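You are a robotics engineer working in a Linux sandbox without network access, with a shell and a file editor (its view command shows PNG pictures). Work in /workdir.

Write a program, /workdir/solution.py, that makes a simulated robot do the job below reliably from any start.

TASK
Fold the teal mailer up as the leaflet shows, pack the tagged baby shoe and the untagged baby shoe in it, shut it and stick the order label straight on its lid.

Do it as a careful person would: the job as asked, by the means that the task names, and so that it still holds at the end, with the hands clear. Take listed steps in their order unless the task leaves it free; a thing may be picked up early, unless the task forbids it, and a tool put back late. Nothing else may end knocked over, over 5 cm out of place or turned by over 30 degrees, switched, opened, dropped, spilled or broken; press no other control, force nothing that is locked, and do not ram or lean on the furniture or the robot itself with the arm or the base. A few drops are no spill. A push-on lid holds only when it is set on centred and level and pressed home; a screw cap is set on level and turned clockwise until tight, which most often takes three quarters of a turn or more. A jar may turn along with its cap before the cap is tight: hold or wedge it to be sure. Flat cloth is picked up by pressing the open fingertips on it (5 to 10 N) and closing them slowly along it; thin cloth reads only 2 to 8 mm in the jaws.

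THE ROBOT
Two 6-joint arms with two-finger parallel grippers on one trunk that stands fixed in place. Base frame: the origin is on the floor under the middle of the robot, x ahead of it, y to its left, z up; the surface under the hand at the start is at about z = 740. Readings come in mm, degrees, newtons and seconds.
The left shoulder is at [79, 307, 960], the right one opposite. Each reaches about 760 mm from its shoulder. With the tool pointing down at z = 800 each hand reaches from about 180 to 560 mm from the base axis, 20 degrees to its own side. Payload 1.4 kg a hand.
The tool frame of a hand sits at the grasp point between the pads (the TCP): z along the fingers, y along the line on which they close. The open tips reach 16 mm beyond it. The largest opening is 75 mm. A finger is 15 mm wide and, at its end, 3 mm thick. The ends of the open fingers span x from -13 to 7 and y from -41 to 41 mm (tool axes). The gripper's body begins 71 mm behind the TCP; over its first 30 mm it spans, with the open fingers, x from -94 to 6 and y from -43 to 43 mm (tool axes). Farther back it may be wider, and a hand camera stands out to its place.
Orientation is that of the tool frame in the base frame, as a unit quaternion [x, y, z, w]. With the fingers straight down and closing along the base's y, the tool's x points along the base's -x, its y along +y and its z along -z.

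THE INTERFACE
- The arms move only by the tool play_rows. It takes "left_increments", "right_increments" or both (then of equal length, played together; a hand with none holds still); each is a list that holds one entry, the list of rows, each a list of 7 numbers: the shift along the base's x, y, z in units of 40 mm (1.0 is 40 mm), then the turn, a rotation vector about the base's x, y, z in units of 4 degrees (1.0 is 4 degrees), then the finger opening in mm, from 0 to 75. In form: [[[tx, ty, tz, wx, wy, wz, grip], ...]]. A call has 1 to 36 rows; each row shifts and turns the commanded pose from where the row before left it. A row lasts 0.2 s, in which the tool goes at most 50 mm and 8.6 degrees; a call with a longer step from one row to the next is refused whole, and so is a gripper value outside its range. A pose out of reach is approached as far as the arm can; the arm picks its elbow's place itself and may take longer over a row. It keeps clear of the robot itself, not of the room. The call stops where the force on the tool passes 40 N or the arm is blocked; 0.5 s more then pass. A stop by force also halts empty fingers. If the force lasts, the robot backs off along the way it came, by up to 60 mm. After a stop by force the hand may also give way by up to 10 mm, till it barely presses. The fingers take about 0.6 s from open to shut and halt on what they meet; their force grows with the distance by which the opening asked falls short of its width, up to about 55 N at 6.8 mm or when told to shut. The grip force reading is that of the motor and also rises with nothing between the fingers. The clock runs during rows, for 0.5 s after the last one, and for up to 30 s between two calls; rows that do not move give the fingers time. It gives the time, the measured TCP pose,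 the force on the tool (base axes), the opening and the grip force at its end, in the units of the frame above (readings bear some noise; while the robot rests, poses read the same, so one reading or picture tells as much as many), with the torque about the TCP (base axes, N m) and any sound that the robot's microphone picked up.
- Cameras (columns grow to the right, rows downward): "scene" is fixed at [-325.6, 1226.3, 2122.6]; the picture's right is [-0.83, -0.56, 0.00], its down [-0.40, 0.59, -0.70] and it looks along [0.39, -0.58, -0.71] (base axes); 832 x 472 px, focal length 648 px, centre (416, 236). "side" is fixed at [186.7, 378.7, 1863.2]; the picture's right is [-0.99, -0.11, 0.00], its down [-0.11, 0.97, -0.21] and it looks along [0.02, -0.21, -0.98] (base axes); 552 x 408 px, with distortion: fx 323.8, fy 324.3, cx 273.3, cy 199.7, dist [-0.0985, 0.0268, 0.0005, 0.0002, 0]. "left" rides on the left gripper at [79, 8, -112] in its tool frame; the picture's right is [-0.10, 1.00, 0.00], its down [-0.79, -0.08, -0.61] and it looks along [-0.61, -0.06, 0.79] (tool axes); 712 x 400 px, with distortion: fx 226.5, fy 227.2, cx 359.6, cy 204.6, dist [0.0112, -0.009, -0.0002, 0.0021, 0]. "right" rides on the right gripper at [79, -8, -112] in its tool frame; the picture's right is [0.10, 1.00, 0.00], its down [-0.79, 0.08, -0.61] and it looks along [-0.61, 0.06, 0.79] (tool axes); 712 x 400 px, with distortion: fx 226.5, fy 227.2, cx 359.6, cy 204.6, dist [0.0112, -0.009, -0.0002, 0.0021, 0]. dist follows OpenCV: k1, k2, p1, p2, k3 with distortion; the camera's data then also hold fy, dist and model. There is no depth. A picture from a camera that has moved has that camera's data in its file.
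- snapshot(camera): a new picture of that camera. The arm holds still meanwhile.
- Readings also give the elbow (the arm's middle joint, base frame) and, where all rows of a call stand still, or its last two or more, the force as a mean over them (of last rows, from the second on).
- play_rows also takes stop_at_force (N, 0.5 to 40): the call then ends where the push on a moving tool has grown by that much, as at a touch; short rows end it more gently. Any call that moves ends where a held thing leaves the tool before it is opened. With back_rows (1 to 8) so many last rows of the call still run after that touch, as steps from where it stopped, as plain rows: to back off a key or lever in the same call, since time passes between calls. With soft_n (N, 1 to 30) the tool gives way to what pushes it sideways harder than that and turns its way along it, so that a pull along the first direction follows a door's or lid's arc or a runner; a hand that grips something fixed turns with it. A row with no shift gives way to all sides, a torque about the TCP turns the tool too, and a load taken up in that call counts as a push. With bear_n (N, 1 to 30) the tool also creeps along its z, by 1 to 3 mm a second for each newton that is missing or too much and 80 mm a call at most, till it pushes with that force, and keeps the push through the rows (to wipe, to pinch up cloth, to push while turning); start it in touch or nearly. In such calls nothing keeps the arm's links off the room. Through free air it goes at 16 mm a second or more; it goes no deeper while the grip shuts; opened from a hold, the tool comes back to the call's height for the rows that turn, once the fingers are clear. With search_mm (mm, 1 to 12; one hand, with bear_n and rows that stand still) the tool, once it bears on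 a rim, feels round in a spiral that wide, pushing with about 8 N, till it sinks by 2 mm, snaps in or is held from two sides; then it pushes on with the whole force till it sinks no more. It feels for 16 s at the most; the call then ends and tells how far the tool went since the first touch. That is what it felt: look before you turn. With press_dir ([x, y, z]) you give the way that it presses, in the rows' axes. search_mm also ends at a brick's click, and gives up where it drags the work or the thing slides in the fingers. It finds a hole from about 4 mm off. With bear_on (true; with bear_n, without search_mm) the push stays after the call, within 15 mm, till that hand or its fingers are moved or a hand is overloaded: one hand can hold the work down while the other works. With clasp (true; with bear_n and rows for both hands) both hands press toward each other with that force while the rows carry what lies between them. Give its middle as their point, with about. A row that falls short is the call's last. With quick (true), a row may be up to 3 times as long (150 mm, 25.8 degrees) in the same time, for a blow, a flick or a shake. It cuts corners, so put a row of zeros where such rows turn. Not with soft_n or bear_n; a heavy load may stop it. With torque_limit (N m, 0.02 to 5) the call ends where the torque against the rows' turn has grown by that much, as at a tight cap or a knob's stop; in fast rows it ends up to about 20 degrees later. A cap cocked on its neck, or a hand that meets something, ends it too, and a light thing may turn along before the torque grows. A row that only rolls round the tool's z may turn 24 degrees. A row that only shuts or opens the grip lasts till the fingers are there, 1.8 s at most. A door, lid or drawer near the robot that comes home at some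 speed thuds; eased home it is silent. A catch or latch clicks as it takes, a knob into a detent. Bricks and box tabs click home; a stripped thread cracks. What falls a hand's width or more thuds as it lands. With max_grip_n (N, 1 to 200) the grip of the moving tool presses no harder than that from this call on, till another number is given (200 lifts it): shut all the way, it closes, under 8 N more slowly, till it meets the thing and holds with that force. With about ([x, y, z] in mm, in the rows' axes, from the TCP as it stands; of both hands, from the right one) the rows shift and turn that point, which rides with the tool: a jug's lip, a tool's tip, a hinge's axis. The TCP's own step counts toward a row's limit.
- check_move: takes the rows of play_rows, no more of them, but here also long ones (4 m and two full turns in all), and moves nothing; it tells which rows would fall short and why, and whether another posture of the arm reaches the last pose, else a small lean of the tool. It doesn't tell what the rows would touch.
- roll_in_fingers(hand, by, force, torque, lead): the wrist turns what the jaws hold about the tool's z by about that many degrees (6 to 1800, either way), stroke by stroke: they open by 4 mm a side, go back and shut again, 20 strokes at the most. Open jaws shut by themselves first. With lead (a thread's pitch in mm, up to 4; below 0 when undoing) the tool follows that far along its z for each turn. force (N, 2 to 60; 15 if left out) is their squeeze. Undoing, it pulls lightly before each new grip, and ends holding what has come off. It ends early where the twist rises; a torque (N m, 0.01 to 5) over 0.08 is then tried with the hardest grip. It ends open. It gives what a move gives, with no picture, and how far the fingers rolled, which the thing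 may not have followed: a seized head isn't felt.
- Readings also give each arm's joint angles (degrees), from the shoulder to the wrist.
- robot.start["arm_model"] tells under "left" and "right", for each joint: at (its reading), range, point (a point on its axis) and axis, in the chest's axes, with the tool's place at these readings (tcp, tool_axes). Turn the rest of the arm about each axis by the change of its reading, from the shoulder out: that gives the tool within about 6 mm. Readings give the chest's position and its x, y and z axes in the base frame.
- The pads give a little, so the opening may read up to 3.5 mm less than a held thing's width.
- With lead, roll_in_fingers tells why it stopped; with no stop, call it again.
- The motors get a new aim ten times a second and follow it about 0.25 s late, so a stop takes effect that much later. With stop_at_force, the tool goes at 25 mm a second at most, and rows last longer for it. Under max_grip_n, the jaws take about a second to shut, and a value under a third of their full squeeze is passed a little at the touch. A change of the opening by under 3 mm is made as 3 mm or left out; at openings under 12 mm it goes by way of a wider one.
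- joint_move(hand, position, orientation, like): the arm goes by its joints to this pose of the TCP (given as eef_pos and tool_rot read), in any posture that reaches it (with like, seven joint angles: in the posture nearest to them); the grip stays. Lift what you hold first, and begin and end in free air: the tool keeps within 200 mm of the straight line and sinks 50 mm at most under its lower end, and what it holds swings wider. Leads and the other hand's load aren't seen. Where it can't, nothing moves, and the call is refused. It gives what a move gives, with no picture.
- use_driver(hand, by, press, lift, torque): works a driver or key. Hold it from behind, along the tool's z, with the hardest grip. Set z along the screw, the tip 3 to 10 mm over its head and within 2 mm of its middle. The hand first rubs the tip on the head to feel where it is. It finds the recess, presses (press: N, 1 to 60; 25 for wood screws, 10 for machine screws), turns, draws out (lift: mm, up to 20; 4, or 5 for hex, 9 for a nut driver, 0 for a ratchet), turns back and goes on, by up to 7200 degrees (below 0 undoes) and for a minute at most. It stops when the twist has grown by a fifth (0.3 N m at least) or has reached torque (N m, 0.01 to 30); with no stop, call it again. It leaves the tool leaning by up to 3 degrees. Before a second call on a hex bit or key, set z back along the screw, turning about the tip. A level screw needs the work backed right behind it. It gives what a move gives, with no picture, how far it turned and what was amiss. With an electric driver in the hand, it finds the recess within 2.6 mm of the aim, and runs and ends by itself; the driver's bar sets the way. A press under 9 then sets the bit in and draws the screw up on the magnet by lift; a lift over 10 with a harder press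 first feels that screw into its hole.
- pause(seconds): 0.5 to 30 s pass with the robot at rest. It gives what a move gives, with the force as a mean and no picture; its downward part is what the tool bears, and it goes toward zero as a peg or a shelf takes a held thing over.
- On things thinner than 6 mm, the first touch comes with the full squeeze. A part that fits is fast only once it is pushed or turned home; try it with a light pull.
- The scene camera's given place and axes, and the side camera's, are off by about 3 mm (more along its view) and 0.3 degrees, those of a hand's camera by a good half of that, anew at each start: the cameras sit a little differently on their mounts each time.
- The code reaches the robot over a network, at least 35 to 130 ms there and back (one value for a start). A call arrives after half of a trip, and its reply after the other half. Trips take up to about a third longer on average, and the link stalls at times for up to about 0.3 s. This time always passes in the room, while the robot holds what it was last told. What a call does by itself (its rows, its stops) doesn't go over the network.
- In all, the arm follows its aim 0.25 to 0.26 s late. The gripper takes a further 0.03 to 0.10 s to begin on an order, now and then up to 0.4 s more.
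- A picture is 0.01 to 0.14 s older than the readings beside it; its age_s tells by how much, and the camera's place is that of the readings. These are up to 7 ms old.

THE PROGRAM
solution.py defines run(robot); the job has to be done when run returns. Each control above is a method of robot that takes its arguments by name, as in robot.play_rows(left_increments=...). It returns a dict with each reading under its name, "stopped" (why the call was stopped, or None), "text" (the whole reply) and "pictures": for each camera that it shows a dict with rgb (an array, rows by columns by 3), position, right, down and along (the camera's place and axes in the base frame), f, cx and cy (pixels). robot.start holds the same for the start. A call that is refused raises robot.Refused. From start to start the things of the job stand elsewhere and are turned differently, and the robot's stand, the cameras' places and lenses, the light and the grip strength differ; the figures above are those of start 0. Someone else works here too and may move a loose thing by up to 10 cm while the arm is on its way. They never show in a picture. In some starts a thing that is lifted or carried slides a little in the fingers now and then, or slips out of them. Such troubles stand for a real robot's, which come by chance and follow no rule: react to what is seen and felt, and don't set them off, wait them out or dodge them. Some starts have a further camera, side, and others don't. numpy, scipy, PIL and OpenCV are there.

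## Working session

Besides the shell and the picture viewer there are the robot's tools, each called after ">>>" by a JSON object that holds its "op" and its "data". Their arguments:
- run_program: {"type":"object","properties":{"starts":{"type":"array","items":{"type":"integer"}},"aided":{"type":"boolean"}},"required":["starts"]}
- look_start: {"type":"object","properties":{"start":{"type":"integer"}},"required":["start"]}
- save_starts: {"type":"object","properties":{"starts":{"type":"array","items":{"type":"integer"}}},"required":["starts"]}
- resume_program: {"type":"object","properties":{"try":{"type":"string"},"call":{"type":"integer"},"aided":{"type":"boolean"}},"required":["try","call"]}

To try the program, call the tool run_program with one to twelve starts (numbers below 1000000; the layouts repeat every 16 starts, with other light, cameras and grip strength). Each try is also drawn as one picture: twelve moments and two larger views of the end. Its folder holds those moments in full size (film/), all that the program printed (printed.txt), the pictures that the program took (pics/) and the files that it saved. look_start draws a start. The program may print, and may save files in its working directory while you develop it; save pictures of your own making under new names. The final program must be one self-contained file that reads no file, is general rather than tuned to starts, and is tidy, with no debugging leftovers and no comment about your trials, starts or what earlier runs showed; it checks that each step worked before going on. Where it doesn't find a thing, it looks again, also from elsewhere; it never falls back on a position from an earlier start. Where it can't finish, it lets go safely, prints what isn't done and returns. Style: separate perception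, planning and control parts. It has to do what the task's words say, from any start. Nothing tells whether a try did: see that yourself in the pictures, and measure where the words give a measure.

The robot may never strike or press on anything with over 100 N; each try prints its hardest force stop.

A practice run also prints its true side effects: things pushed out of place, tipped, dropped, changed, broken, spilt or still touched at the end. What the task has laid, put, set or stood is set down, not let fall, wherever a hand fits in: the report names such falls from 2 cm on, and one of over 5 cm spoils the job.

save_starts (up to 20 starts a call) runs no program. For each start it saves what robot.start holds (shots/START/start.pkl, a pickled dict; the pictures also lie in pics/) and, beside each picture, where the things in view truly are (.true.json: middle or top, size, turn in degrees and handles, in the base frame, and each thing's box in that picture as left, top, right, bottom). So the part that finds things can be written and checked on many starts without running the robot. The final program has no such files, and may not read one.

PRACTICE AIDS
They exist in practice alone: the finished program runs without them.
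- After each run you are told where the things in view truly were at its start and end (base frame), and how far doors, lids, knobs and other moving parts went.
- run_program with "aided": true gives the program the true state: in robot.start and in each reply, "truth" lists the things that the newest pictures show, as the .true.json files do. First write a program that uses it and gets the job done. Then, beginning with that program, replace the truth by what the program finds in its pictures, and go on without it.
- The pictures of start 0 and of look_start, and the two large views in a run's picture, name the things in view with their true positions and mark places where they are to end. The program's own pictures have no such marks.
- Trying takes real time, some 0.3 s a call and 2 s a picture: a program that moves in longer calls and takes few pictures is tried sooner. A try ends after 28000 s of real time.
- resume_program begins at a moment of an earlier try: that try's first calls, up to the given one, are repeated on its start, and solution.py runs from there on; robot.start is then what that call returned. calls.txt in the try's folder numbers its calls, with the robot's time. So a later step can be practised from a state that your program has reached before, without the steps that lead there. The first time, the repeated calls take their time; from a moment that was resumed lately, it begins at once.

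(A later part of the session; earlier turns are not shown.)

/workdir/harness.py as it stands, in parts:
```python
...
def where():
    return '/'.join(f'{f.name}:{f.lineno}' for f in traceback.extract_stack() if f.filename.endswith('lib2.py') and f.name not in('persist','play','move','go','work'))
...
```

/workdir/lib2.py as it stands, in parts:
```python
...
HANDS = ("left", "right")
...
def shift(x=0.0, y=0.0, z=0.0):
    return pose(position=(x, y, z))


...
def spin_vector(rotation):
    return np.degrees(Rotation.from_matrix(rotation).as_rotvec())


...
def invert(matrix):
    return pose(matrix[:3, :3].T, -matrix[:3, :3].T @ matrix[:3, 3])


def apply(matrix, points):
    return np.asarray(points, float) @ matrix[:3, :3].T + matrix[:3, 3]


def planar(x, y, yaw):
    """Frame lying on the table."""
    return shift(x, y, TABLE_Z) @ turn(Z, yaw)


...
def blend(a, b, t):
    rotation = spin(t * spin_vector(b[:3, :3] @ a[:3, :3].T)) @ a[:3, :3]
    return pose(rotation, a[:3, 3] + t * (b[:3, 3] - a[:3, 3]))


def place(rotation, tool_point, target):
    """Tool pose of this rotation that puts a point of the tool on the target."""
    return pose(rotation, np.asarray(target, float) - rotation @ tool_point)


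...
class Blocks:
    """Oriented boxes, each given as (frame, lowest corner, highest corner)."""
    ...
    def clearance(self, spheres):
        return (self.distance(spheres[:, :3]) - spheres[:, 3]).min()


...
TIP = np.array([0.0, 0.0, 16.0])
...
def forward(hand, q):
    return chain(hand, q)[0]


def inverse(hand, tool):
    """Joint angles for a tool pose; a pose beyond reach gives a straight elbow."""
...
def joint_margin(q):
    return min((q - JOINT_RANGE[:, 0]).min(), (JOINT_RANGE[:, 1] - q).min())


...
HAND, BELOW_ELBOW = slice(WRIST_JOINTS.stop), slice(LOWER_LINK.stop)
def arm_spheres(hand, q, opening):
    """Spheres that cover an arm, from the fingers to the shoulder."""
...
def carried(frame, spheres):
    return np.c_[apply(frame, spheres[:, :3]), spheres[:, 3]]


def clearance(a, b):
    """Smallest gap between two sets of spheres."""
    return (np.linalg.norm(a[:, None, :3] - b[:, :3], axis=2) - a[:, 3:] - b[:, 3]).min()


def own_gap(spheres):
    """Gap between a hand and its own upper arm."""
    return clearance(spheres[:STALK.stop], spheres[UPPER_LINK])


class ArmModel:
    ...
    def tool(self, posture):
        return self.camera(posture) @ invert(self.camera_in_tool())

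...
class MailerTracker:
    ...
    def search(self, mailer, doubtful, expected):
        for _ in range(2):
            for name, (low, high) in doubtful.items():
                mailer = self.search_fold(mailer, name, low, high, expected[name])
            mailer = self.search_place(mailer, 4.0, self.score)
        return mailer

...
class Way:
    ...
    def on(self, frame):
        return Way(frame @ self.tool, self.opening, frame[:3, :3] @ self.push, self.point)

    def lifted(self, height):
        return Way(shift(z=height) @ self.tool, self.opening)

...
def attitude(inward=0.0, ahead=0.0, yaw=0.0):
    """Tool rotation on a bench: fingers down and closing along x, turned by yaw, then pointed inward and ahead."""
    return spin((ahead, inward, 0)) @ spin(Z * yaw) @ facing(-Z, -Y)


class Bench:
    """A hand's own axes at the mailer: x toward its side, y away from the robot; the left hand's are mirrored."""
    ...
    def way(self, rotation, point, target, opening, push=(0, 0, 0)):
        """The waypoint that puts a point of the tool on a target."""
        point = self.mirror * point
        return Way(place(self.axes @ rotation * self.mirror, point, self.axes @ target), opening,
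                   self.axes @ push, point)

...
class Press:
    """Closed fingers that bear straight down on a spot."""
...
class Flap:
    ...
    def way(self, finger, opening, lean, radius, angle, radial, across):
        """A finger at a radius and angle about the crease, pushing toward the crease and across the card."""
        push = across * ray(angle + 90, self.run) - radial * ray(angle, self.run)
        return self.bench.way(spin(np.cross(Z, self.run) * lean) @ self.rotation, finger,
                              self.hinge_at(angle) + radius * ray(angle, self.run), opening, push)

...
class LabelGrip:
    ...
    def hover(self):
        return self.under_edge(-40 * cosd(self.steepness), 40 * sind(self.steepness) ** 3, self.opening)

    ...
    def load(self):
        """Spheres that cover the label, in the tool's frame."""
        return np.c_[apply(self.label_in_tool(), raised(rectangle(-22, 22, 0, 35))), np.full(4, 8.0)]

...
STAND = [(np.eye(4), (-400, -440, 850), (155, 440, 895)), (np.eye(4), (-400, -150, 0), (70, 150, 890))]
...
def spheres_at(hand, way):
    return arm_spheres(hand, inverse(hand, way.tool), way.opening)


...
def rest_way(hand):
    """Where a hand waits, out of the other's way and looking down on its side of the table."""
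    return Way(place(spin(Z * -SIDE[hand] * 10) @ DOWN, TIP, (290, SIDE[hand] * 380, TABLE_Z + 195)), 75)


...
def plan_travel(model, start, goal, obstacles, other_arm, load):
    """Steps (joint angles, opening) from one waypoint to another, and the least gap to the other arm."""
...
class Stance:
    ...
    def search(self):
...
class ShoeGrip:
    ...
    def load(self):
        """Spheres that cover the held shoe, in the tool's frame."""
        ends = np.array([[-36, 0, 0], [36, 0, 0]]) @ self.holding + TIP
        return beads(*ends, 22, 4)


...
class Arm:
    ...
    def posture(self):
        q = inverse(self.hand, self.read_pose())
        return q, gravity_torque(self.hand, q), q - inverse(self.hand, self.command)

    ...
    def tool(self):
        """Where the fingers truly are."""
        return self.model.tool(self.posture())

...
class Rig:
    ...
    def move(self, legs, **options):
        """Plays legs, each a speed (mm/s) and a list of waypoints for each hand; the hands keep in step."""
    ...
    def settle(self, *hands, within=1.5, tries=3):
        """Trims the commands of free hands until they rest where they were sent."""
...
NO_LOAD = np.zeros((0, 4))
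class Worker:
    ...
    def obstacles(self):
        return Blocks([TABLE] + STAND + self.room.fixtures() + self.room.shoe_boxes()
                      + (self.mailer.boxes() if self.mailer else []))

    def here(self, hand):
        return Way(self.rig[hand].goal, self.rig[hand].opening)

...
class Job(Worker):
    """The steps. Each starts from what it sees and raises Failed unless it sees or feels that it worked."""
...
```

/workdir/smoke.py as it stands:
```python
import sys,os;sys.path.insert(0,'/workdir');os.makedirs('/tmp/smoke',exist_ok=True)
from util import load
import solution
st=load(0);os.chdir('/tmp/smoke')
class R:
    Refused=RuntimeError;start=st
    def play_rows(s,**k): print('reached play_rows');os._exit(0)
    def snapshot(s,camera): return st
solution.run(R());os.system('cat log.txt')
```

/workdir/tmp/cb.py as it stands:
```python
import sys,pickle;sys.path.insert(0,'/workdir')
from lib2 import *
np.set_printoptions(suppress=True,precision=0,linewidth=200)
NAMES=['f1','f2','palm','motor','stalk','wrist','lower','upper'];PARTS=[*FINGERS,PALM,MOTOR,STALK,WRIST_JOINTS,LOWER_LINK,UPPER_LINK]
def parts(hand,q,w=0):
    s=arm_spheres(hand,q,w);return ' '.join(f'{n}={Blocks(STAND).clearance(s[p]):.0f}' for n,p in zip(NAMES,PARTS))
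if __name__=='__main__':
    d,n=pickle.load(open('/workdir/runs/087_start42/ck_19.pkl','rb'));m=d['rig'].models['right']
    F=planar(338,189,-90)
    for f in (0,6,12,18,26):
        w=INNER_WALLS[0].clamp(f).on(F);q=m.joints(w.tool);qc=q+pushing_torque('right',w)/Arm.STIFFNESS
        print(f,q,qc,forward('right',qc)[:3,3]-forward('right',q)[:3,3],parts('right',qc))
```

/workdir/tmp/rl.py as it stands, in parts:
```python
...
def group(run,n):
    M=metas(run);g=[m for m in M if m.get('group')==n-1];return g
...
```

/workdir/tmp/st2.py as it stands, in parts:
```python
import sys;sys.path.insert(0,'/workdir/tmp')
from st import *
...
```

```bash
cd /workdir && cat > solution.py <<'E'
import sys;sys.path.insert(0,'/workdir')
import harness,pickle
from harness import *
def rows_through(start,poses,w):
    out=[];c=start
    for p in poses:
        out.append([float(v) for v in (*((p[:3,3]-c[:3,3])/40),*(spin_vector(p[:3,:3]@c[:3,:3].T)/4),w)]);c=p
    return out
def run(robot):
    job=Job(robot);rig=job.rig;rng=np.random.default_rng(1);res=[]
    for h in HANDS: rig.move([(150,{h:[rest_way(h)]})])
    n=0
    while n<110:
        h='right';R=Bench(h).way(attitude(rng.uniform(-10,60),rng.uniform(-15,25),rng.uniform(-90,110)),TIP,(0,0,0),0).on(planar(0,0,-90)).tool[:3,:3]
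        y,z=rng.uniform(-330,120),rng.choice([690,740,760,790,830,880])
        xs=np.arange(420,150,-4.);P=[place(R,TIP,(x,y,z)) for x in xs];Q=[inverse(h,p) for p in P]
        cl=np.array([Blocks(STAND).clearance(arm_spheres(h,q,0)[BELOW_ELBOW]) for q in Q])
        if cl.min()>-5: continue
        k=int(np.argmax(cl<45));P,Q=P[k:k+22],Q[k:k+22]
        if k==0 or min(joint_margin(q) for q in Q)<4 or min(own_gap(arm_spheres(h,q,0)) for q in Q)<25: continue
        pre=[blend(rig[h].command,shift(60,0,60)@P[0],t) for t in np.linspace(0,1,9)[1:]]
        r=robot.check_move(right_increments=[rows_through(rig[h].command,pre+P,0)]);n+=1
        res.append(('body',h,P,len(pre),r['text']))
    for case in range(4):
        w=[Press(Bench('left'),attitude(55,-20,60),(-19,15),0,61),Press(Bench('left'),attitude(25),(60,-20),0,61),Press(Bench('left'),attitude(30,0,90),(25,-5),0,61),Press(Bench('left'),attitude(10,10,-40),(25,-5),0,61)][case].hover.on(planar(400,0,-90))
        rig.move([(150,{'left':[w.lifted(60),w]})]);rig.settle('left')
        other=arm_spheres('left',rig['left'].posture()[0],0);n=0
        while n<25:
            h='right';R=Bench(h).way(attitude(rng.uniform(0,60),rng.uniform(-15,45),rng.uniform(-90,110)),TIP,(0,0,0),0).on(planar(0,0,-90)).tool[:3,:3]
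            x,z=rng.uniform(330,480),rng.choice([790,830,880,930])
            P=[place(R,TIP,(x,y,z)) for y in np.arange(-260,150,4.)];Q=[inverse(h,p) for p in P]
            cl=np.array([clearance(arm_spheres(h,q,0),other) for q in Q])
            if cl.min()>-10: continue
            k=int(np.argmax(cl<45));P,Q=P[k:k+24],Q[k:k+24]
            if k==0 or min(joint_margin(q) for q in Q)<4 or min(min(own_gap(s),Blocks(STAND).clearance(s[BELOW_ELBOW])) for s in (arm_spheres(h,q,0) for q in Q))<30: continue
            pre=[blend(rig[h].command,shift(0,-60,30)@P[0],t) for t in np.linspace(0,1,9)[1:]]
            r=robot.check_move(right_increments=[rows_through(rig[h].command,pre+P,0)]);n+=1
            res.append(('arm',rig['left'].posture()[0],P,len(pre),r['text']))
    pickle.dump(res,open('res.pkl','wb'));print(res[0][-1][:600])
E
python3 -u smoke.py | tail -3
```

```text
reached play_rows
```

>>> {"op": "run_program", "data": {"starts": [1]}}

```text
start 1: the program ran to its end; ended at 48 s after 225 calls; force stops 0; side effects: none; picture: runs/088_start1/film.png
truly, at the start (base frame, mm): teal mailer middle [389.0, 138.0, 741.0], turned 139.0 degrees; tagged baby shoe middle [480.0, 416.0, 761.0], turned -169.0 degrees; teal mailer inside top [386.0, 135.0, 742.0], turned 139.0 degrees; untagged baby shoe middle [513.0, 502.0, 761.0], turned -10.0 degrees; order label middle [544.0, -260.0, 815.0], turned -63.0 degrees; teal mailer lid middle [270.0, 1.0, 741.0], turned to -0.0 degrees (shut 90.0, open 0.0); teal mailer right wall top middle [278.0, 233.0, 741.0], turned to 0.0 degrees (shut 90.0, open 0.0); teal mailer right outer wall middle [302.0, 213.0, 741.0], turned to 0.0 degrees (shut 90.0, open 0.0); teal mailer right inner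 wall middle [255.0, 254.0, 741.0], turned to 0.0 degrees (shut 90.0, open 0.0); teal mailer right front ear middle [363.0, 278.0, 741.0], turned to -0.0 degrees (shut 90.0, open 0.0); teal mailer tuck flap middle [213.0, -65.0, 741.0], turned to -0.0 degrees (shut 90.0, open 0.0); teal mailer left lid wing middle [344.0, -66.0, 741.0], turned to 0.0 degrees (shut 90.0, open 0.0); teal mailer back wall middle [329.0, 69.0, 741.0], turned to -0.0 degrees (shut 90.0, open 0.0); teal mailer right lid wing middle [193.0, 64.0, 741.0], turned to 0.0 degrees (shut 90.0, open 0.0); teal mailer right back ear middle [246.0, 143.0, 741.0], turned to 0.0 degrees (shut 90.0, open 0.0); teal mailer left back ear middle [414.0, -3.0, 741.0], turned to 0.0 degrees (shut 90.0, open 0.0)
truly, at the end (base frame, mm): teal mailer middle [389.0, 138.0, 741.0], turned 139.0 degrees; tagged baby shoe middle [480.0, 416.0, 761.0], turned -169.0 degrees; teal mailer inside top [386.0, 135.0, 742.0], turned 139.0 degrees; untagged baby shoe middle [513.0, 502.0, 761.0], turned -10.0 degrees; order label middle [544.0, -260.0, 815.0], turned -63.0 degrees; teal mailer left back ear middle [414.0, -3.0, 741.0], turned to 0.0 degrees (shut 90.0, open 0.0); teal mailer back wall middle [329.0, 69.0, 741.0], turned to -0.0 degrees (shut 90.0, open 0.0); teal mailer left outer wall middle [476.0, 62.0, 741.0], turned to 0.0 degrees (shut 90.0, open 0.0); teal mailer left wall top middle [499.0, 42.0, 741.0], turned to 0.0 degrees (shut 90.0, open 0.0); teal mailer left lid wing middle [344.0, -66.0, 741.0], turned to 0.0 degrees (shut 90.0, open 0.0); teal mailer left inner wall middle [523.0, 22.0, 741.0], turned to 0.0 degrees (shut 90.0, open 0.0); teal mailer lid middle [270.0, 1.0, 741.0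], turned to -0.0 degrees (shut 90.0, open 0.0); teal mailer left front ear middle [531.0, 133.0, 741.0], turned to -0.0 degrees (shut 90.0, open 0.0); teal mailer front wall middle [448.0, 206.0, 741.0], turned to 0.0 degrees (shut 90.0, open 0.0); teal mailer right back ear middle [246.0, 143.0, 741.0], turned to 0.0 degrees (shut 90.0, open 0.0); teal mailer right outer wall middle [302.0, 213.0, 741.0], turned to 0.0 degrees (shut 90.0, open 0.0)
truly, parts that move: teal mailer lid turns from 90 (shut) to 0 (open) degrees: -0 at the start, -0 to -0 on the way, -0 at the end; teal mailer right wall top turns from 90 (shut) to 0 (open) degrees: 0 at the start, 0 to 0 on the way, 0 at the end; teal mailer right outer wall turns from 90 (shut) to 0 (open) degrees: 0 at the start, 0 to 0 on the way, 0 at the end; teal mailer right inner wall turns from 90 (shut) to 0 (open) degrees: 0 at the start, 0 to 0 on the way, 0 at the end; teal mailer right front ear turns from 90 (shut) to 0 (open) degrees: -0 at the start, -0 to -0 on the way, -0 at the end; teal mailer tuck flap turns from 90 (shut) to 0 (open) degrees: -0 at the start, -0 to -0 on the way, -0 at the end; teal mailer left lid wing turns from 90 (shut) to 0 (open) degrees: 0 at the start, 0 to 0 on the way, 0 at the end; teal mailer back wall turns from 90 (shut) to 0 (open) degrees: -0 at the start, -0 to -0 on the way, -0 at the end
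right hand would fall short: row 21, 22, 23, 24, 25, 26, 27, 28, 29, 30 (row 21: the arm would meet the robot's body; short by 3.0 mm and 0.0 degrees; no clear posture reaches the last pose from here; it does with the tool turned by [-18.0, 24.0, 2.0] degrees about the base axes)
```

```bash
cd /workdir && cat > tmp/cm.py <<'E'
import sys,pickle,re;sys.path.insert(0,'/workdir');sys.path.insert(0,'/workdir/tmp')
from lib2 import *
from cb import NAMES,PARTS
from collections import defaultdict
np.set_printoptions(suppress=True,precision=0,linewidth=200)
res=pickle.load(open('runs/088_start1/res.pkl','rb'));B=defaultdict(list);A=defaultdict(list)
for kind,h,P,n,t in res:
    m=re.search(r'row (\d+): (.*?);',t)
    rows=[int(x) for x in re.search(r'short: row ([\d, ]+)',t).group(1).replace(',',' ').split()] if m else []
    rows=[r for r in rows if r>n]
    k=rows[0]-n-1 if rows else len(P)-1
    if rows and k==0: continue
    s=arm_spheres('right',inverse('right',P[k]),0)
    if kind=='body':
        c=min((Blocks(STAND).clearance(s[p]),nm) for nm,p in zip(NAMES[:-1],PARTS));B[c[1]].append(round(c[0])+(0 if rows else 0.5))
    else:
        o=arm_spheres('left',h,0);c=min((clearance(s[p],o[p2]),nm+'-'+n2) for nm,p in zip(NAMES,PARTS) for n2,p2 in zip(NAMES,PARTS));A['-'.join(sorted(c[1].replace('f2','f1').split('-')))].append(round(c[0])+(0 if rows else 0.5))
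for D in B,A:
    for k,v in D.items(): print(k,sorted(v))
E
python3 tmp/cm.py
```

```text
stalk [-34.5, -32.5, -32.5, -32, -31.5, -31, -31, -27, -25, -24, -22, -21.5, -21.5, -21, -21, -20, -19.5, -17, -16, -14, -14, -13, -12, -12, -10.5, -10, -10, -7.5, -6.5, -4, -4, -4, -3, -2, -1, -1, 0, 0, 1, 1, 1.5, 1.5, 4, 4, 4, 5, 6, 6, 6, 7, 8, 8, 8.5, 10, 11, 11, 16.5, 19, 20, 20.5, 21, 24, 24, 33, 41]
palm [8, 9, 10, 12, 14, 15, 19, 19.5, 20, 20, 21, 22, 23, 23, 24, 25, 25, 25, 27, 27, 32.5]
wrist [-18, -17, -15, -14, -13, -3, 7, 8]
f1 [-9.5, -9.5, -8.5, -8.5, -7.5, 19, 35.5]
motor [2, 2]
f2 [-9.5, -8.5, 10, 24]
upper-wrist [8]
f1-palm [-26.5, -26.5, -26, -25.5, -25, -25, -24, -23.5, -23, -23, -21.5, -21.5, -21.5, -21, -21, -20.5, -20.5, -20, -19.5, -19.5, -19, -18, -17.5, -17, -16.5, -16.5, -16.5, -16, -15, -14.5, -14, -14, -13.5, -12, -11.5, -10, -8, -4.5, -4.5, 0, 6.5, 7.5, 15, 21.5]
palm-wrist [-14, -9, -3, -1, 2.5, 6, 18, 20]
f1-f1 [-20.5, -15.5, -12, -10.5, -8.5, -6.5, -3.5, 1.5, 6.5]
lower-wrist [-14, 5]
palm-stalk [-31.5, -26.5, -22.5, -13.5, -5.5, -4.5]
stalk-wrist [-30, -26, -22, -10.5]
palm-palm [-31.5, -29.5, -29.5, -27.5, -27, -26.5, -26.5, -26.5, -24.5, -23, -22.5, -18, -16.5, -14.5, -10.5, 1.5]
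f1-stalk [-29.5, -27.5, -23.5, -22.5, -5.5]
wrist-wrist [-9, 2]
stalk-stalk [-23.5, -18, -12.5]
```

```bash
cd /workdir && cat > tmp/cm2.py <<'E'
import sys,pickle,re;sys.path.insert(0,'/workdir');sys.path.insert(0,'/workdir/tmp')
from lib2 import *
from cb import NAMES,PARTS
np.set_printoptions(suppress=True,precision=0,linewidth=200)
res=pickle.load(open('runs/088_start1/res.pkl','rb'));out=[]
for kind,h,P,n,t in res:
    if kind!='body': continue
    m=re.search(r'row (\d+): (.*?);',t)
    rows=[int(x) for x in re.search(r'short: row ([\d, ]+)',t).group(1).replace(',',' ').split()] if m else []
    rows=[r for r in rows if r>n]
    k=rows[0]-n-1 if rows else len(P)-1
    T=P[k];s=arm_spheres('right',inverse('right',T),0)
    # direction to the plate in tool frame and nearest plate point to palm centre
    c=apply(T,(-44,0,-100));p=np.clip(c,(-400,-440,850),(155,440,895));loc=apply(invert(T),p)
    out.append((bool(rows),k,[round(Blocks(STAND).clearance(s[p])) for p in PARTS[2:7]],loc,round(np.linalg.norm(p-c)),m and m.group(2)[-12:],round(T[2,3])))
for o in sorted(out,key=lambda o:(o[0],np.arctan2(o[3][1],o[3][0]+44))): print(*o)
E
python3 tmp/cm2.py
```

```text
False 13 [44, 74, 102, 131, 177] [-41. -43. -22.] 89 None 894
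False 15 [34, 84, 46, 143, 181] [ -0. -35. -17.] 100 None 894
False 21 [19, 54, 31, 103, 123] [ 21. -51. -89.] 83 None 844
False 21 [31, 46, -22, 52, 64] [  25.  -53. -114.] 89 None 774
False 21 [35, 51, -8, 18, 30] [  33.  -51. -114.] 94 None 800
False 21 [39, 68, -22, 98, 122] [  48.  -42. -100.] 101 None 776
False 21 [43, 72, -20, 98, 123] [  53.  -40. -101.] 105 None 776
False 21 [32, 71, 34, 129, 153] [ 41. -32. -68.] 96 None 845
False 21 [65, 92, 16, 109, 121] [ 74. -36. -94.] 124 None 890
False 21 [41, 72, 1, 108, 131] [ 55. -23. -87.] 102 None 802
False 21 [59, 66, -33, 59, 71] [  61.  -23. -133.] 112 None 802
False 21 [61, 76, -35, 110, 122] [  63.  -18. -127.] 112 None 805
False 21 [39, 74, 35, 124, 156] [ 44.  -8. -60.] 97 None 845
False 21 [61, 81, -11, 102, 114] [  70.   -8. -110.] 115 None 804
False 21 [53, 80, -33, 103, 115] [ 65.  17. -90.] 111 None 756
False 13 [59, 95, 101, 137, 207] [-3.  6.  1.] 109 he shoulder) 896
False 21 [44, 83, 20, 128, 165] [ 57.  22. -65.] 109 None 845
False 14 [63, 93, 88, 143, 207] [-26.   5.   5.] 106 None 896
False 21 [43, 82, 1, 130, 164] [ 57.  28. -71.] 109 None 844
False 14 [54, 94, 78, 136, 207] [-6. 11.  1.] 108 None 896
False 21 [33, 75, -7, 127, 147] [ 42.  46. -74.] 101 None 844
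False 21 [22, 50, 8, 77, 97] [  29.   42. -104.] 84 None 770
False 21 [3, 48, -32, 105, 127] [ 10.  39. -73.] 72 None 843
False 13 [67, 90, 96, 136, 204] [-37.   6.   3.] 103 he shoulder) 896
False 18 [48, 87, 88, 135, 199] [-35.  26.  -3.] 100 None 895
True 9 [39, 33, 8, 45, 57] [ -25.  -63. -138.] 76 robot's body 706
True 9 [9, 54, 61, 113, 149] [-22. -61. -62.] 76 robot's body 846
True 5 [25, 71, 79, 126, 150] [ -8. -75. -57.] 94 robot's body 845
True 15 [56, 1, 6, -3, 9] [ -26.  -35. -167.] 78 robot's body 705
True 9 [35, 50, 7, 36, 48] [   3.  -70. -126.] 88 robot's body 754
True 15 [20, 47, 20, 79, 91] [  11.  -60. -107.] 81 robot's body 804
True 19 [16, 51, 0, 107, 131] [ 10. -57. -91.] 79 robot's body 806
True 11 [63, 70, 1, 81, 93] [  34.  -83. -132.] 119 robot's body 755
True 9 [83, 56, 8, 23, 35] [  23.  -63. -178.] 121 robot's body 705
True 10 [69, 46, 4, 17, 29] [  25.  -55. -167.] 111 robot's body 703
True 19 [19, 58, 10, 96, 138] [ 22. -52. -85.] 85 robot's body 806
True 19 [25, 59, -3, 79, 91] [ 28. -51. -91.] 89 robot's body 774
True 19 [31, 46, -14, 14, 26] [  24.  -48. -122.] 86 robot's body 772
True 6 [23, 76, 57, 132, 173] [ 22. -41. -44.] 96 robot's body 846
True 6 [100, 61, 33, 38, 50] [  39.  -46. -195.] 134 robot's body 704
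True 19 [42, 15, -31, -7, 5] [  15.  -29. -149.] 82 robot's body 751
True 5 [26, 76, 53, 123, 173] [ 28. -29. -43.] 96 robot's body 846
True 10 [102, 72, 6, 9, 21] [  69.  -35. -182.] 144 robot's body 701
True 16 [56, 48, -22, 55, 67] [  48.  -26. -138.] 103 robot's body 749
True 11 [95, 103, -1, 117, 129] [  94.  -37. -133.] 147 robot's body 769
True 13 [93, 101, -10, 116, 128] [  91.  -26. -146.] 145 robot's body 775
True 8 [114, 98, 24, 71, 83] [  88.  -25. -177.] 155 robot's body 705
True 8 [112, 100, 24, 81, 93] [  92.  -25. -172.] 156 robot's body 706
True 21 [17, 62, 42, 107, 164] [ 20. -10. -50.] 81 robot's body 846
True 12 [101, 117, -2, 116, 128] [ 104.  -21. -133.] 153 robot's body 706
True 19 [74, 82, -32, 98, 110] [  71.  -13. -140.] 122 robot's body 804
True 12 [104, 98, -4, 85, 97] [ 100.  -12. -146.] 151 robot's body 754
True 14 [91, 106, -14, 118, 130] [  99.    1. -116.] 144 robot's body 756
True 8 [125, 119, 21, 57, 69] [ 118.    7. -161.] 173 robot's body 700
True 15 [89, 101, -17, 104, 116] [  94.    8. -128.] 141 robot's body 775
True 12 [102, 105, 1, 66, 78] [ 103.   12. -140.] 153 robot's body 752
True 17 [70, 97, -24, 132, 150] [ 82.  15. -87.] 128 robot's body 801
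True 12 [90, 117, -4, 124, 136] [102.  26. -97.] 149 robot's body 752
True 16 [80, 98, -20, 118, 130] [  87.   26. -123.] 136 robot's body 775
True 17 [72, 86, -25, 109, 121] [  74.   35. -133.] 128 robot's body 775
True 12 [98, 107, 4, 99, 111] [  91.   41. -148.] 149 robot's body 706
True 9 [105, 104, 19, 89, 101] [  90.   43. -161.] 153 robot's body 706
True 14 [76, 105, -12, 138, 150] [ 86.  43. -97.] 137 robot's body 801
True 12 [76, 107, 4, 72, 84] [ 83.  53. -92.] 138 robot's body 770
True 7 [19, 70, 59, 123, 168] [ 23.  28. -46.] 90 robot's body 846
True 13 [88, 103, -4, 99, 111] [  81.   55. -139.] 142 robot's body 706
True 16 [51, 87, -21, 94, 106] [ 61.  50. -83.] 117 robot's body 802
True 12 [79, 96, 0, 88, 100] [  63.   70. -137.] 133 robot's body 706
True 15 [65, 72, -16, 85, 97] [  48.   61. -145.] 119 robot's body 775
True 14 [49, 84, -12, 106, 118] [ 48.  64. -80.] 114 robot's body 755
True 19 [19, 60, -27, 111, 125] [ 26.  51. -81.] 89 robot's body 775
True 4 [84, 93, 41, 56, 68] [  60.   78. -145.] 138 robot's body 703
True 17 [23, 55, 20, 83, 109] [ 25.  52. -97.] 86 robot's body 768
True 16 [37, 71, -21, 100, 112] [ 35.  65. -93.] 102 robot's body 775
True 13 [56, 79, -10, 87, 99] [  44.   74. -118.] 117 robot's body 774
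True 14 [19, 45, -1, 55, 67] [  13.   54. -107.] 79 robot's body 838
True 0 [43, 51, 43, 75, 87] [  23.   66. -129.] 98 robot's body 749
True 12 [19, 59, 25, 96, 135] [ 16.  61. -88.] 87 robot's body 806
True 8 [15, 56, 11, 84, 96] [  5.  58. -72.] 81 robot's body 839
True 19 [18, 19, 27, -14, -2] [  -2.   54. -117.] 71 robot's body 768
True 14 [17, 48, -13, 102, 126] [ -1.  64. -91.] 77 robot's body 804
True 6 [23, 74, 42, 125, 170] [ -5.  59. -40.] 93 robot's body 846
True 12 [69, 16, 21, 8, 20] [ -15.   45. -175.] 92 robot's body 705
True 18 [11, 18, -31, 53, 76] [ -15.   51. -123.] 63 robot's body 775
True 0 [53, 50, 49, 45, 57] [  -4.   78. -139.] 96 robot's body 703
True 10 [20, 46, 5, 91, 103] [-10.  69. -98.] 77 robot's body 802
True 9 [24, 54, 6, 97, 109] [ -7.  76. -91.] 85 robot's body 774
True 18 [47, 8, 14, -17, -5] [ -21.   50. -152.] 75 robot's body 703
True 13 [15, 33, 6, 53, 111] [ -18.   60. -116.] 68 robot's body 805
True 5 [25, 52, 41, 50, 62] [-13.  77. -93.] 83 robot's body 771
True 8 [23, 43, 11, 75, 87] [ -19.   74. -103.] 78 robot's body 756
True 14 [18, 2, 16, 24, 36] [ -27.   50. -122.] 57 robot's body 752
True 4 [27, 53, 35, 68, 80] [-19.  80. -90.] 84 robot's body 772
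True 10 [43, 2, 43, 11, 23] [ -32.   53. -148.] 72 robot's body 702
True 7 [14, 33, 20, 86, 108] [-32.  61. -97.] 63 robot's body 804
True 20 [19, 14, 41, -15, -3] [ -36.   61. -113.] 62 robot's body 768
True 5 [25, 49, 45, 81, 112] [-36.  75. -84.] 78 robot's body 776
True 8 [10, 23, 35, 65, 102] [ -46.   55. -108.] 55 robot's body 804
True 21 [67, -3, 41, -18, -6] [ -47.   33. -174.] 81 robot's body 705
True 7 [15, 25, 50, 35, 47] [ -51.   63. -109.] 64 robot's body 771
True 9 [43, 51, 77, 7, 19] [ -58.   86. -122.] 90 robot's body 700
True 9 [8, 16, 38, 39, 51] [ -52.   50. -117.] 54 robot's body 800
True 5 [21, 43, 70, 87, 109] [-59.  73. -96.] 75 robot's body 776
True 5 [24, 50, 79, 87, 100] [-62.  77. -88.] 80 robot's body 756
True 6 [20, 41, 73, 81, 119] [ -62.   71. -104.] 73 robot's body 806
True 6 [22, 47, 77, 25, 37] [-63.  75. -92.] 78 robot's body 769
True 8 [12, 23, 52, 52, 100] [ -59.   54. -121.] 60 robot's body 805
True 4 [27, 54, 86, 83, 114] [-71.  80. -90.] 84 robot's body 776
True 0 [43, 53, 84, 66, 78] [ -71.   81. -127.] 90 robot's body 706
True 14 [43, 28, 99, -13, -1] [-112.   46. -144.] 93 robot's body 698
```

```bash
cd /workdir && cat > tmp/cm3.py <<'E'
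import sys,pickle,re;sys.path.insert(0,'/workdir');sys.path.insert(0,'/workdir/tmp')
from lib2 import *
from cb import NAMES,PARTS
np.set_printoptions(suppress=True,precision=0,linewidth=200)
res=pickle.load(open('runs/088_start1/res.pkl','rb'));D=[]
for kind,h,P,n,t in res:
    if kind!='body': continue
    m=re.search(r'row (\d+): (.*?);',t)
    if m and 'shoulder' in m.group(2): continue
    rows=[int(x) for x in re.search(r'short: row ([\d, ]+)',t).group(1).replace(',',' ').split()] if m else []
    rows=[r for r in rows if r>n]
    k=rows[0]-n-1 if rows else len(P)-1
    if k==0: continue
    T=shift(2*bool(rows))@P[k];D.append((bool(rows),T,arm_spheres('right',inverse('right',T),0)))
def cl(x):
    B=Blocks([(np.eye(4),(-400,-440,x[0]),(155,440,x[1]))])
    return np.array([[B.clearance(s[PALM])-x[2],B.clearance(s[MOTOR])-x[3],B.clearance(s[WRIST_JOINTS])-x[4],B.clearance(carried(T,np.array([[x[5],x[6],x[7],x[8]]])))] for _,T,s in D])
hit=np.array([d[0] for d in D])
def r(x): c=cl(x).min(1);return np.where(hit,c,np.minimum(c,0))
for z0 in ([850,895,20,5,0,90,0,-140,30],[830,895,20,5,0,88,0,-124,24]):
    f=least_squares(r,np.array(z0,float),loss='soft_l1',f_scale=3,diff_step=1e-2);print(f.x,np.sort(r(f.x))[[0,1,2,3,5,10,-10,-5,-4,-3,-2,-1]],np.bincount(cl(f.x).argmin(1)[hit]))
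E
python3 tmp/cm3.py
```

```text
[ 823.  890.   21.   -2.  -12.   98.  -10. -156.    9.] [-18. -10. -10.  -9.  -8.  -7.   7.   8.  10.  11.  11.  11.] [43  0  3 36]
[ 823.  890.   21.   -1.  -12.   98.  -10. -156.    9.] [-18. -10. -10.  -9.  -8.  -7.   7.   8.  10.  11.  11.  11.] [43  0  3 36]
```

```bash
cd /workdir && cat > tmp/c32.py <<'E'
import sys;sys.path.insert(0,'/workdir/tmp')
from st import *
d=load('087_start32',28);rig=d['rig'];L,R=rig['left'],rig['right']
job=Job.__new__(Job);job.__dict__.update(d)
o=arm_spheres('left',L.posture()[0],0);oc=arm_spheres('left',inverse('left',L.command),0)
print(L.aim,inverse('left',L.command),R.aim)
steps,g=plan_travel(R.model,job.here('right'),rest_way('right'),job.obstacles(),spheres_at('left',job.here('left')),NO_LOAD);print(g)
for q,w in steps[:8]:
    s=arm_spheres('right',q,w)
    print(q,forward('right',q)[:3,3],*[min((round(clearance(s[p],x[p2])),n+'-'+n2) for n,p in zip(NAMES,PARTS) for n2,p2 in zip(NAMES,PARTS)) for x in (o,oc)])
E
python3 tmp/c32.py; grep -E "^42[5-9] " runs/087_start32/trace.txt | cut -c1-250
```

```text
[ 24.  58.  71.  49.  31. -32.] [ 25.  62.  73.  47.  40. -33.] [ 63.  33.  95.  46. 121. -23.]
29.963160715897445
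[ 63.  33.  95.  46. 121. -23.] [320. -10. 867.] (31, 'wrist-upper') (17, 'wrist-upper')
[ 63.  33.  95.  46. 121. -23.] [320. -10. 867.] (31, 'wrist-upper') (17, 'wrist-upper')
[ 55.  30.  96.  49. 118. -23.] [344. -53. 876.] (35, 'wrist-lower') (24, 'wrist-lower')
[ 47.  27.  97.  51. 115. -23.] [362. -97. 885.] (41, 'wrist-lower') (41, 'wrist-lower')
[ 40.  24.  99.  53. 112. -23.] [ 372. -142.  894.] (75, 'wrist-lower') (81, 'wrist-lower')
[ 32.  21. 100.  55. 109. -23.] [ 375. -186.  903.] (107, 'palm-palm') (130, 'f1-palm')
[ 24.  18. 102.  58. 106. -23.] [ 371. -228.  912.] (142, 'f1-palm') (163, 'f1-palm')
[ 16.  15. 103.  60. 103. -23.] [ 362. -267.  920.] (180, 'f1-palm') (202, 'f1-palm')
426 t843 stick_label:2752 L(idle) goal[19. 15. 61.] d[ 2.3 -1.5 -1.1] f[-1. -1. 14.] w0.0 | R goal[ 18. -61. 111.] d[-0.1  1.  -1.6] f[-2.  1.  0.] w10.2
428 t844 smooth_label:2757/rest:2251/travel:2244 L(idle) goal[19. 15. 61.] d[ 2.4 -1.6 -1.1] f[-1. -2. 14.] w0.0 | R goal[ 22. -59. 112.] d[0. 0. 0.] f[-1.  1.  0.] w74.7
429 t846 let_go:2641/let_go:2290 L(idle) goal[19. 15. 61.] d[ 2.4 -1.6 -1.1] f[-1. -1. 13.] w0.0 | R goal[ 22. -59. 112.] d[ 0.1  0.2 -0.1] f[-2.  1.  0.] w74.7
```

```bash
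cd /workdir && grep -E "^(21[6-9]|22[0-9]|23[6-9]) " runs/087_start44/trace.txt | cut -c1-250; echo; grep -A9 "STEP 8" runs/087_start35/log.txt | cut -c1-200;  grep -A5 "STEP 8" runs/087_start34/log.txt | cut -c1-200; grep -E "^(15[0-5]) " runs/087_start34/trace.txt | cut -c1-250; for s in 32 33 36 37 40 41 42 45; do grep -A9 "STEP 8" runs/087_start$s/log.txt | grep -v STEP | grep -o "[LR]w=[-0-9/]*" | tr '\n' ' '; echo; done
```

```text
217 t431 fold_flap:2489 L goal[ 73. 190. 117.] d[-0.5 -2.3 -0.1] f[-1. -0. -1.] w39.5 | R(idle) goal[-10. 155.   2.] d[-4.   0.3 -1. ] f[-1. -2. 12.] w0.0
219 t435 fold_flap:2487/raise_edge:2468/approach:2270/travel:2244 L goal[-142.  190.   62.] d[ 0.4 -0.4  0.6] f[1. 1. 0.] w0.0 | R(idle) goal[ -9. 157.   2.] d[-3.8  0.3 -1.1] f[-1. -3. 13.] w0.0
221 t437 fold_flap:2487/raise_edge:2472 R goal[-10. 155.   2.] d[-8.   1.8 -1. ] f[ 2.  2. 10.] w0.0
222 t439 fold_flap:2487/raise_edge:2474 L goal[-130.  190.   -2.] d[ 1.8  0.8 -1.2] f[-7. -1.  1.] w0.0 | R(idle) goal[-10. 155.   2.] d[-8.7  1.1 -1.2] f[ 2.  1. 10.] w0.0
223 t445 fold_flap:2487/raise_edge:2477 L goal[-142.  190.   62.] d[ 0.3  1.3 -0.3] f[2. 1. 0.] w0.0 | R(idle) goal[-10. 155.   2.] d[-9.2  0.8 -1.1] f[ 2.  1. 10.] w0.0
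224 t446 fold_flap:2487/raise_edge:2478 R goal[-10. 155.   2.] d[-7.9 -0.2 -1.5] f[-1. -0. 11.] w0.0
227 t456 fold_flap:2489 L goal[-73. 190. 117.] d[1.  0.5 0.3] f[-1.  1. -2.] w40.3 | R(idle) goal[-12. 156.   2.] d[-7.8 -0.4 -1.3] f[-1.  1. 11.] w0.0
229 t458 let_go:2641/let_go:2290 L goal[-72. 187. 118.] d[1.  1.  0.6] f[-0.  0. -1.] w54.4 | R(idle) goal[-10. 154.   2.] d[-7.8 -0.5 -1.3] f[-1.  1. 10.] w0.0
237 t483 fold_flap:2487/raise_edge:2468/approach:2277/bear_down:2281 R goal[-10. 155.   2.] d[-1.3 -1.2 -0.9] f[-0. -2. 14.] w0.0
239 t491 fold_flap:2489 L goal[-73. 190. 117.] d[ 0.  -0.  -0.1] f[-1. -0. -1.] w39.9 | R(idle) goal[-12. 155.   2.] d[-1.2 -1.2 -1. ] f[-0. -2. 13.] w0.0

STEP 8 call 156 t=298 cpu=16 fold the second lid wing
  look 158 l (383,12,-1) mv 1/0 err(-0,0,0) tilt 0 Lw=9/0 [n100 ov0.97]  0.4s
  look 161 l (382,11,-1) mv 1/0 err(-1,-0,-0) tilt 0 Lw=6/0 [n123 ov0.90]  0.4s
>> Trouble trying to fold the second lid wing: it has sprung back.
  look 168 lr (383,11,-1) mv 1/0 err(-0,0,-0) tilt 0 Lw=6/0 [n176 ov0.98]  0.7s
  look 171 l (382,12,-1) mv 1/0 err(-1,1,-0) tilt 0 Lw=6/0 [n101 ov0.97]  0.2s
  look 176 l (383,12,-0) mv 1/0 err(0,0,0) tilt 0 Lw=21/15 [n107 ov0.97]  0.4s
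  look 179 l (383,13,-1) mv 1/0 err(-0,1,-0) tilt 0 Lw=92/92 [n148 ov0.88]  0.3s
STEP 9 call 179 t=359 cpu=19 fold the tuck flap
  look 181 l (385,14,-0) mv 3/0 err(2,3,0) tilt 0 T=-2/0 [n172 ov0.95]  0.4s
STEP 8 call 151 t=289 cpu=16 fold the second lid wing
  look 153 l (377,9,0) mv 1/0 err(-0,-2,-0) tilt 0 Lw=1/0 Rw=84/95 [n129 ov0.96]  0.4s
  ! 155 stopped in row 7 (left hand): the force on the tool passed its limit at 40 N (the readings are from after the stop); the commanded pose is now the measured one [] [0.1, 0.1, 0.1] [0.4, -0.2, 0
>> Trouble trying to fold the second lid wing: a move was cut short (stopped in row 7 (left hand): the force on the tool passed its limit at 40 N (the readings are from after the stop); the commanded 
  look 168 lr (377,9,0) mv 1/0 err(0,-1,0) tilt 0 Lw=0/0 Rw=84/95 [n187 ov0.98]  0.6s
  look 171 l (378,10,0) mv 1/0 err(1,-0,0) tilt 0 Rw=84/95 [n129 ov0.96]  0.2s
150 t289 fold_flap:2489 L goal[ 73. 190. 117.] d[-3.3 -3.6  0.9] f[-2.  1. -1.] w39.8 | R(idle) goal[-10. 155.   2.] d[-2.  -3.  -2.4] f[-0. -2. 13.] w0.0
152 t293 fold_flap:2487/raise_edge:2468/approach:2270/travel:2244 L goal[-142.  190.   62.] d[-2.  -1.1  1. ] f[ 1. -0.  0.] w0.0 | R(idle) goal[ -8. 156.   2.] d[-2.  -3.  -2.4] f[-0. -2. 13.] w0.0
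154 t294 fold_flap:2487/raise_edge:2472 R goal[-10. 155.   2.] d[-1.7 -2.3 -1.8] f[ 4. -1. 11.] w0.0
155 t296 fold_flap:2487/raise_edge:2474 L goal[-146.  191.    3.] d[0. 0. 0.] f[0. 0. 0.] w0.0
Lw=0/0 Lw=2/1 Lw=12/12 Lw=91/92 
Lw=0/0 Lw=8/9 Lw=91/92 
Lw=1/0 Lw=2/1 Lw=12/11 Lw=93/92 
Rw=-0/0 Rw=18/16 Rw=93/93 
Lw=-0/0 Lw=15/18 Lw=91/92 
Lw=2/0 Lw=13/12 Lw=92/92 
Lw=3/0 Lw=3/0 Lw=2/0 Lw=4/0 Lw=3/1 
Lw=-0/0 Lw=8/7 Lw=13/12 Lw=92/92 
```

```bash
cd /workdir && cat tmp/v.py; cat off.py; python3 tmp/v.py 087_start44:220,225,228,235
```

```text
import sys;sys.path[:0]=['/workdir']
from off import *
def view(items,cols=2,scale=1,model=True,crop=None):
    ims=[]
    for run,ns in items:
        M=metas(run)
        for m in M:
            if m['n'] in ns:
                p=pic(m);im=draw(p,Mailer(*m['mailer']) if model and m['mailer'] else None)
                if m['camera']!='scene': im=im[::-1,::-1].copy()
                cv2.putText(im,f"{run} {m['n']} {m['camera']}",(5,15),0,.5,(255,0,0),1);ims.append(im)
    sheet(ims,cols,scale=scale)
if __name__=='__main__':
    a=sys.argv[1:];model='-n' not in a;a=[x for x in a if x!='-n']
    view([(x.split(':')[0],list(map(int,x.split(':')[1].split(',')))) for x in a],model=model)
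"""offline access to the pictures of a harness run"""
import sys,glob,pickle,json,copy
sys.path.insert(0,'/workdir')
from lib2 import *
from util import save
np.set_printoptions(suppress=True,precision=1,linewidth=200)
def folder(run): return glob.glob(f'/workdir/runs/{run}*')[0]
def metas(run):
    d=folder(run);M=pickle.load(open(d+'/pics.pkl','rb'));files=sorted(f for f in glob.glob(d+'/pics/*.png'))
    files.sort(key=lambda f:int(f.split('/')[-1].split('_')[0]));files=files if 'Traceback' in open(d+'/log.txt').read() else files[:-1];files=files[len(files)-len(M):]
    for m,f in zip(M,files):
        assert f.endswith(m['camera']+'.png'),(f,m['n']);m['file']=f
    return M
def pic(m,models=None):
    p=Picture(m['camera'],dict(m['data'],rgb=cv2.imread(m['file'])[:,:,::-1].copy()),m['arms']);p.register(models or m['models']);p.gain=m['gain'];return p
def fmt(F): return 'None' if F is None else f'({F[0,3]:.0f},{F[1,3]:.0f},{heading(F):.0f})'
def true(m,name='teal mailer'):
    return next((shift(*t['centre'][:2],740)@turn(Z,t['yaw']) for t in m['truth'] or [] if t['name']==name),None)
def draw(p,mailer=None,polys=(),hid=False):
    im=p.rgb.copy()
    if hid: im[p.hidden]=im[p.hidden]//2+np.array([90,0,0],np.uint8)
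    for poly in ([] if mailer is None else mailer.polygons())+list(polys):
        pts=np.vstack([np.linspace(a,b,8) for a,b in zip(poly,np.roll(poly,-1,0))]);ok=(pts-p.pose[:3,3])@p.pose[:3,2]>15
        px=p.project(pts)
        for a,b,o in zip(px,np.roll(px,-1,0),ok&np.roll(ok,-1)):
            if o and np.abs([a,b]).max()<3000: cv2.line(im,tuple((a*8).astype(int)),tuple((b*8).astype(int)),(255,255,0),1,cv2.LINE_AA,3)
    return im
def sheet(ims,cols=2,path='/workdir/tmp/o.png',flip=False,scale=1):
    h,w=max(i.shape[0] for i in ims),max(i.shape[1] for i in ims)
    ims=[np.pad(i[::-1,::-1] if flip else i,((0,h-i.shape[0]),(0,w-i.shape[1]),(0,0))) for i in ims];ims+=[ims[0]*0]*(-len(ims)%cols)
    im=np.vstack([np.hstack(ims[i:i+cols]) for i in range(0,len(ims),cols)])
    save(path,cv2.resize(im,None,fx=scale,fy=scale,interpolation=cv2.INTER_AREA) if scale!=1 else im)
```

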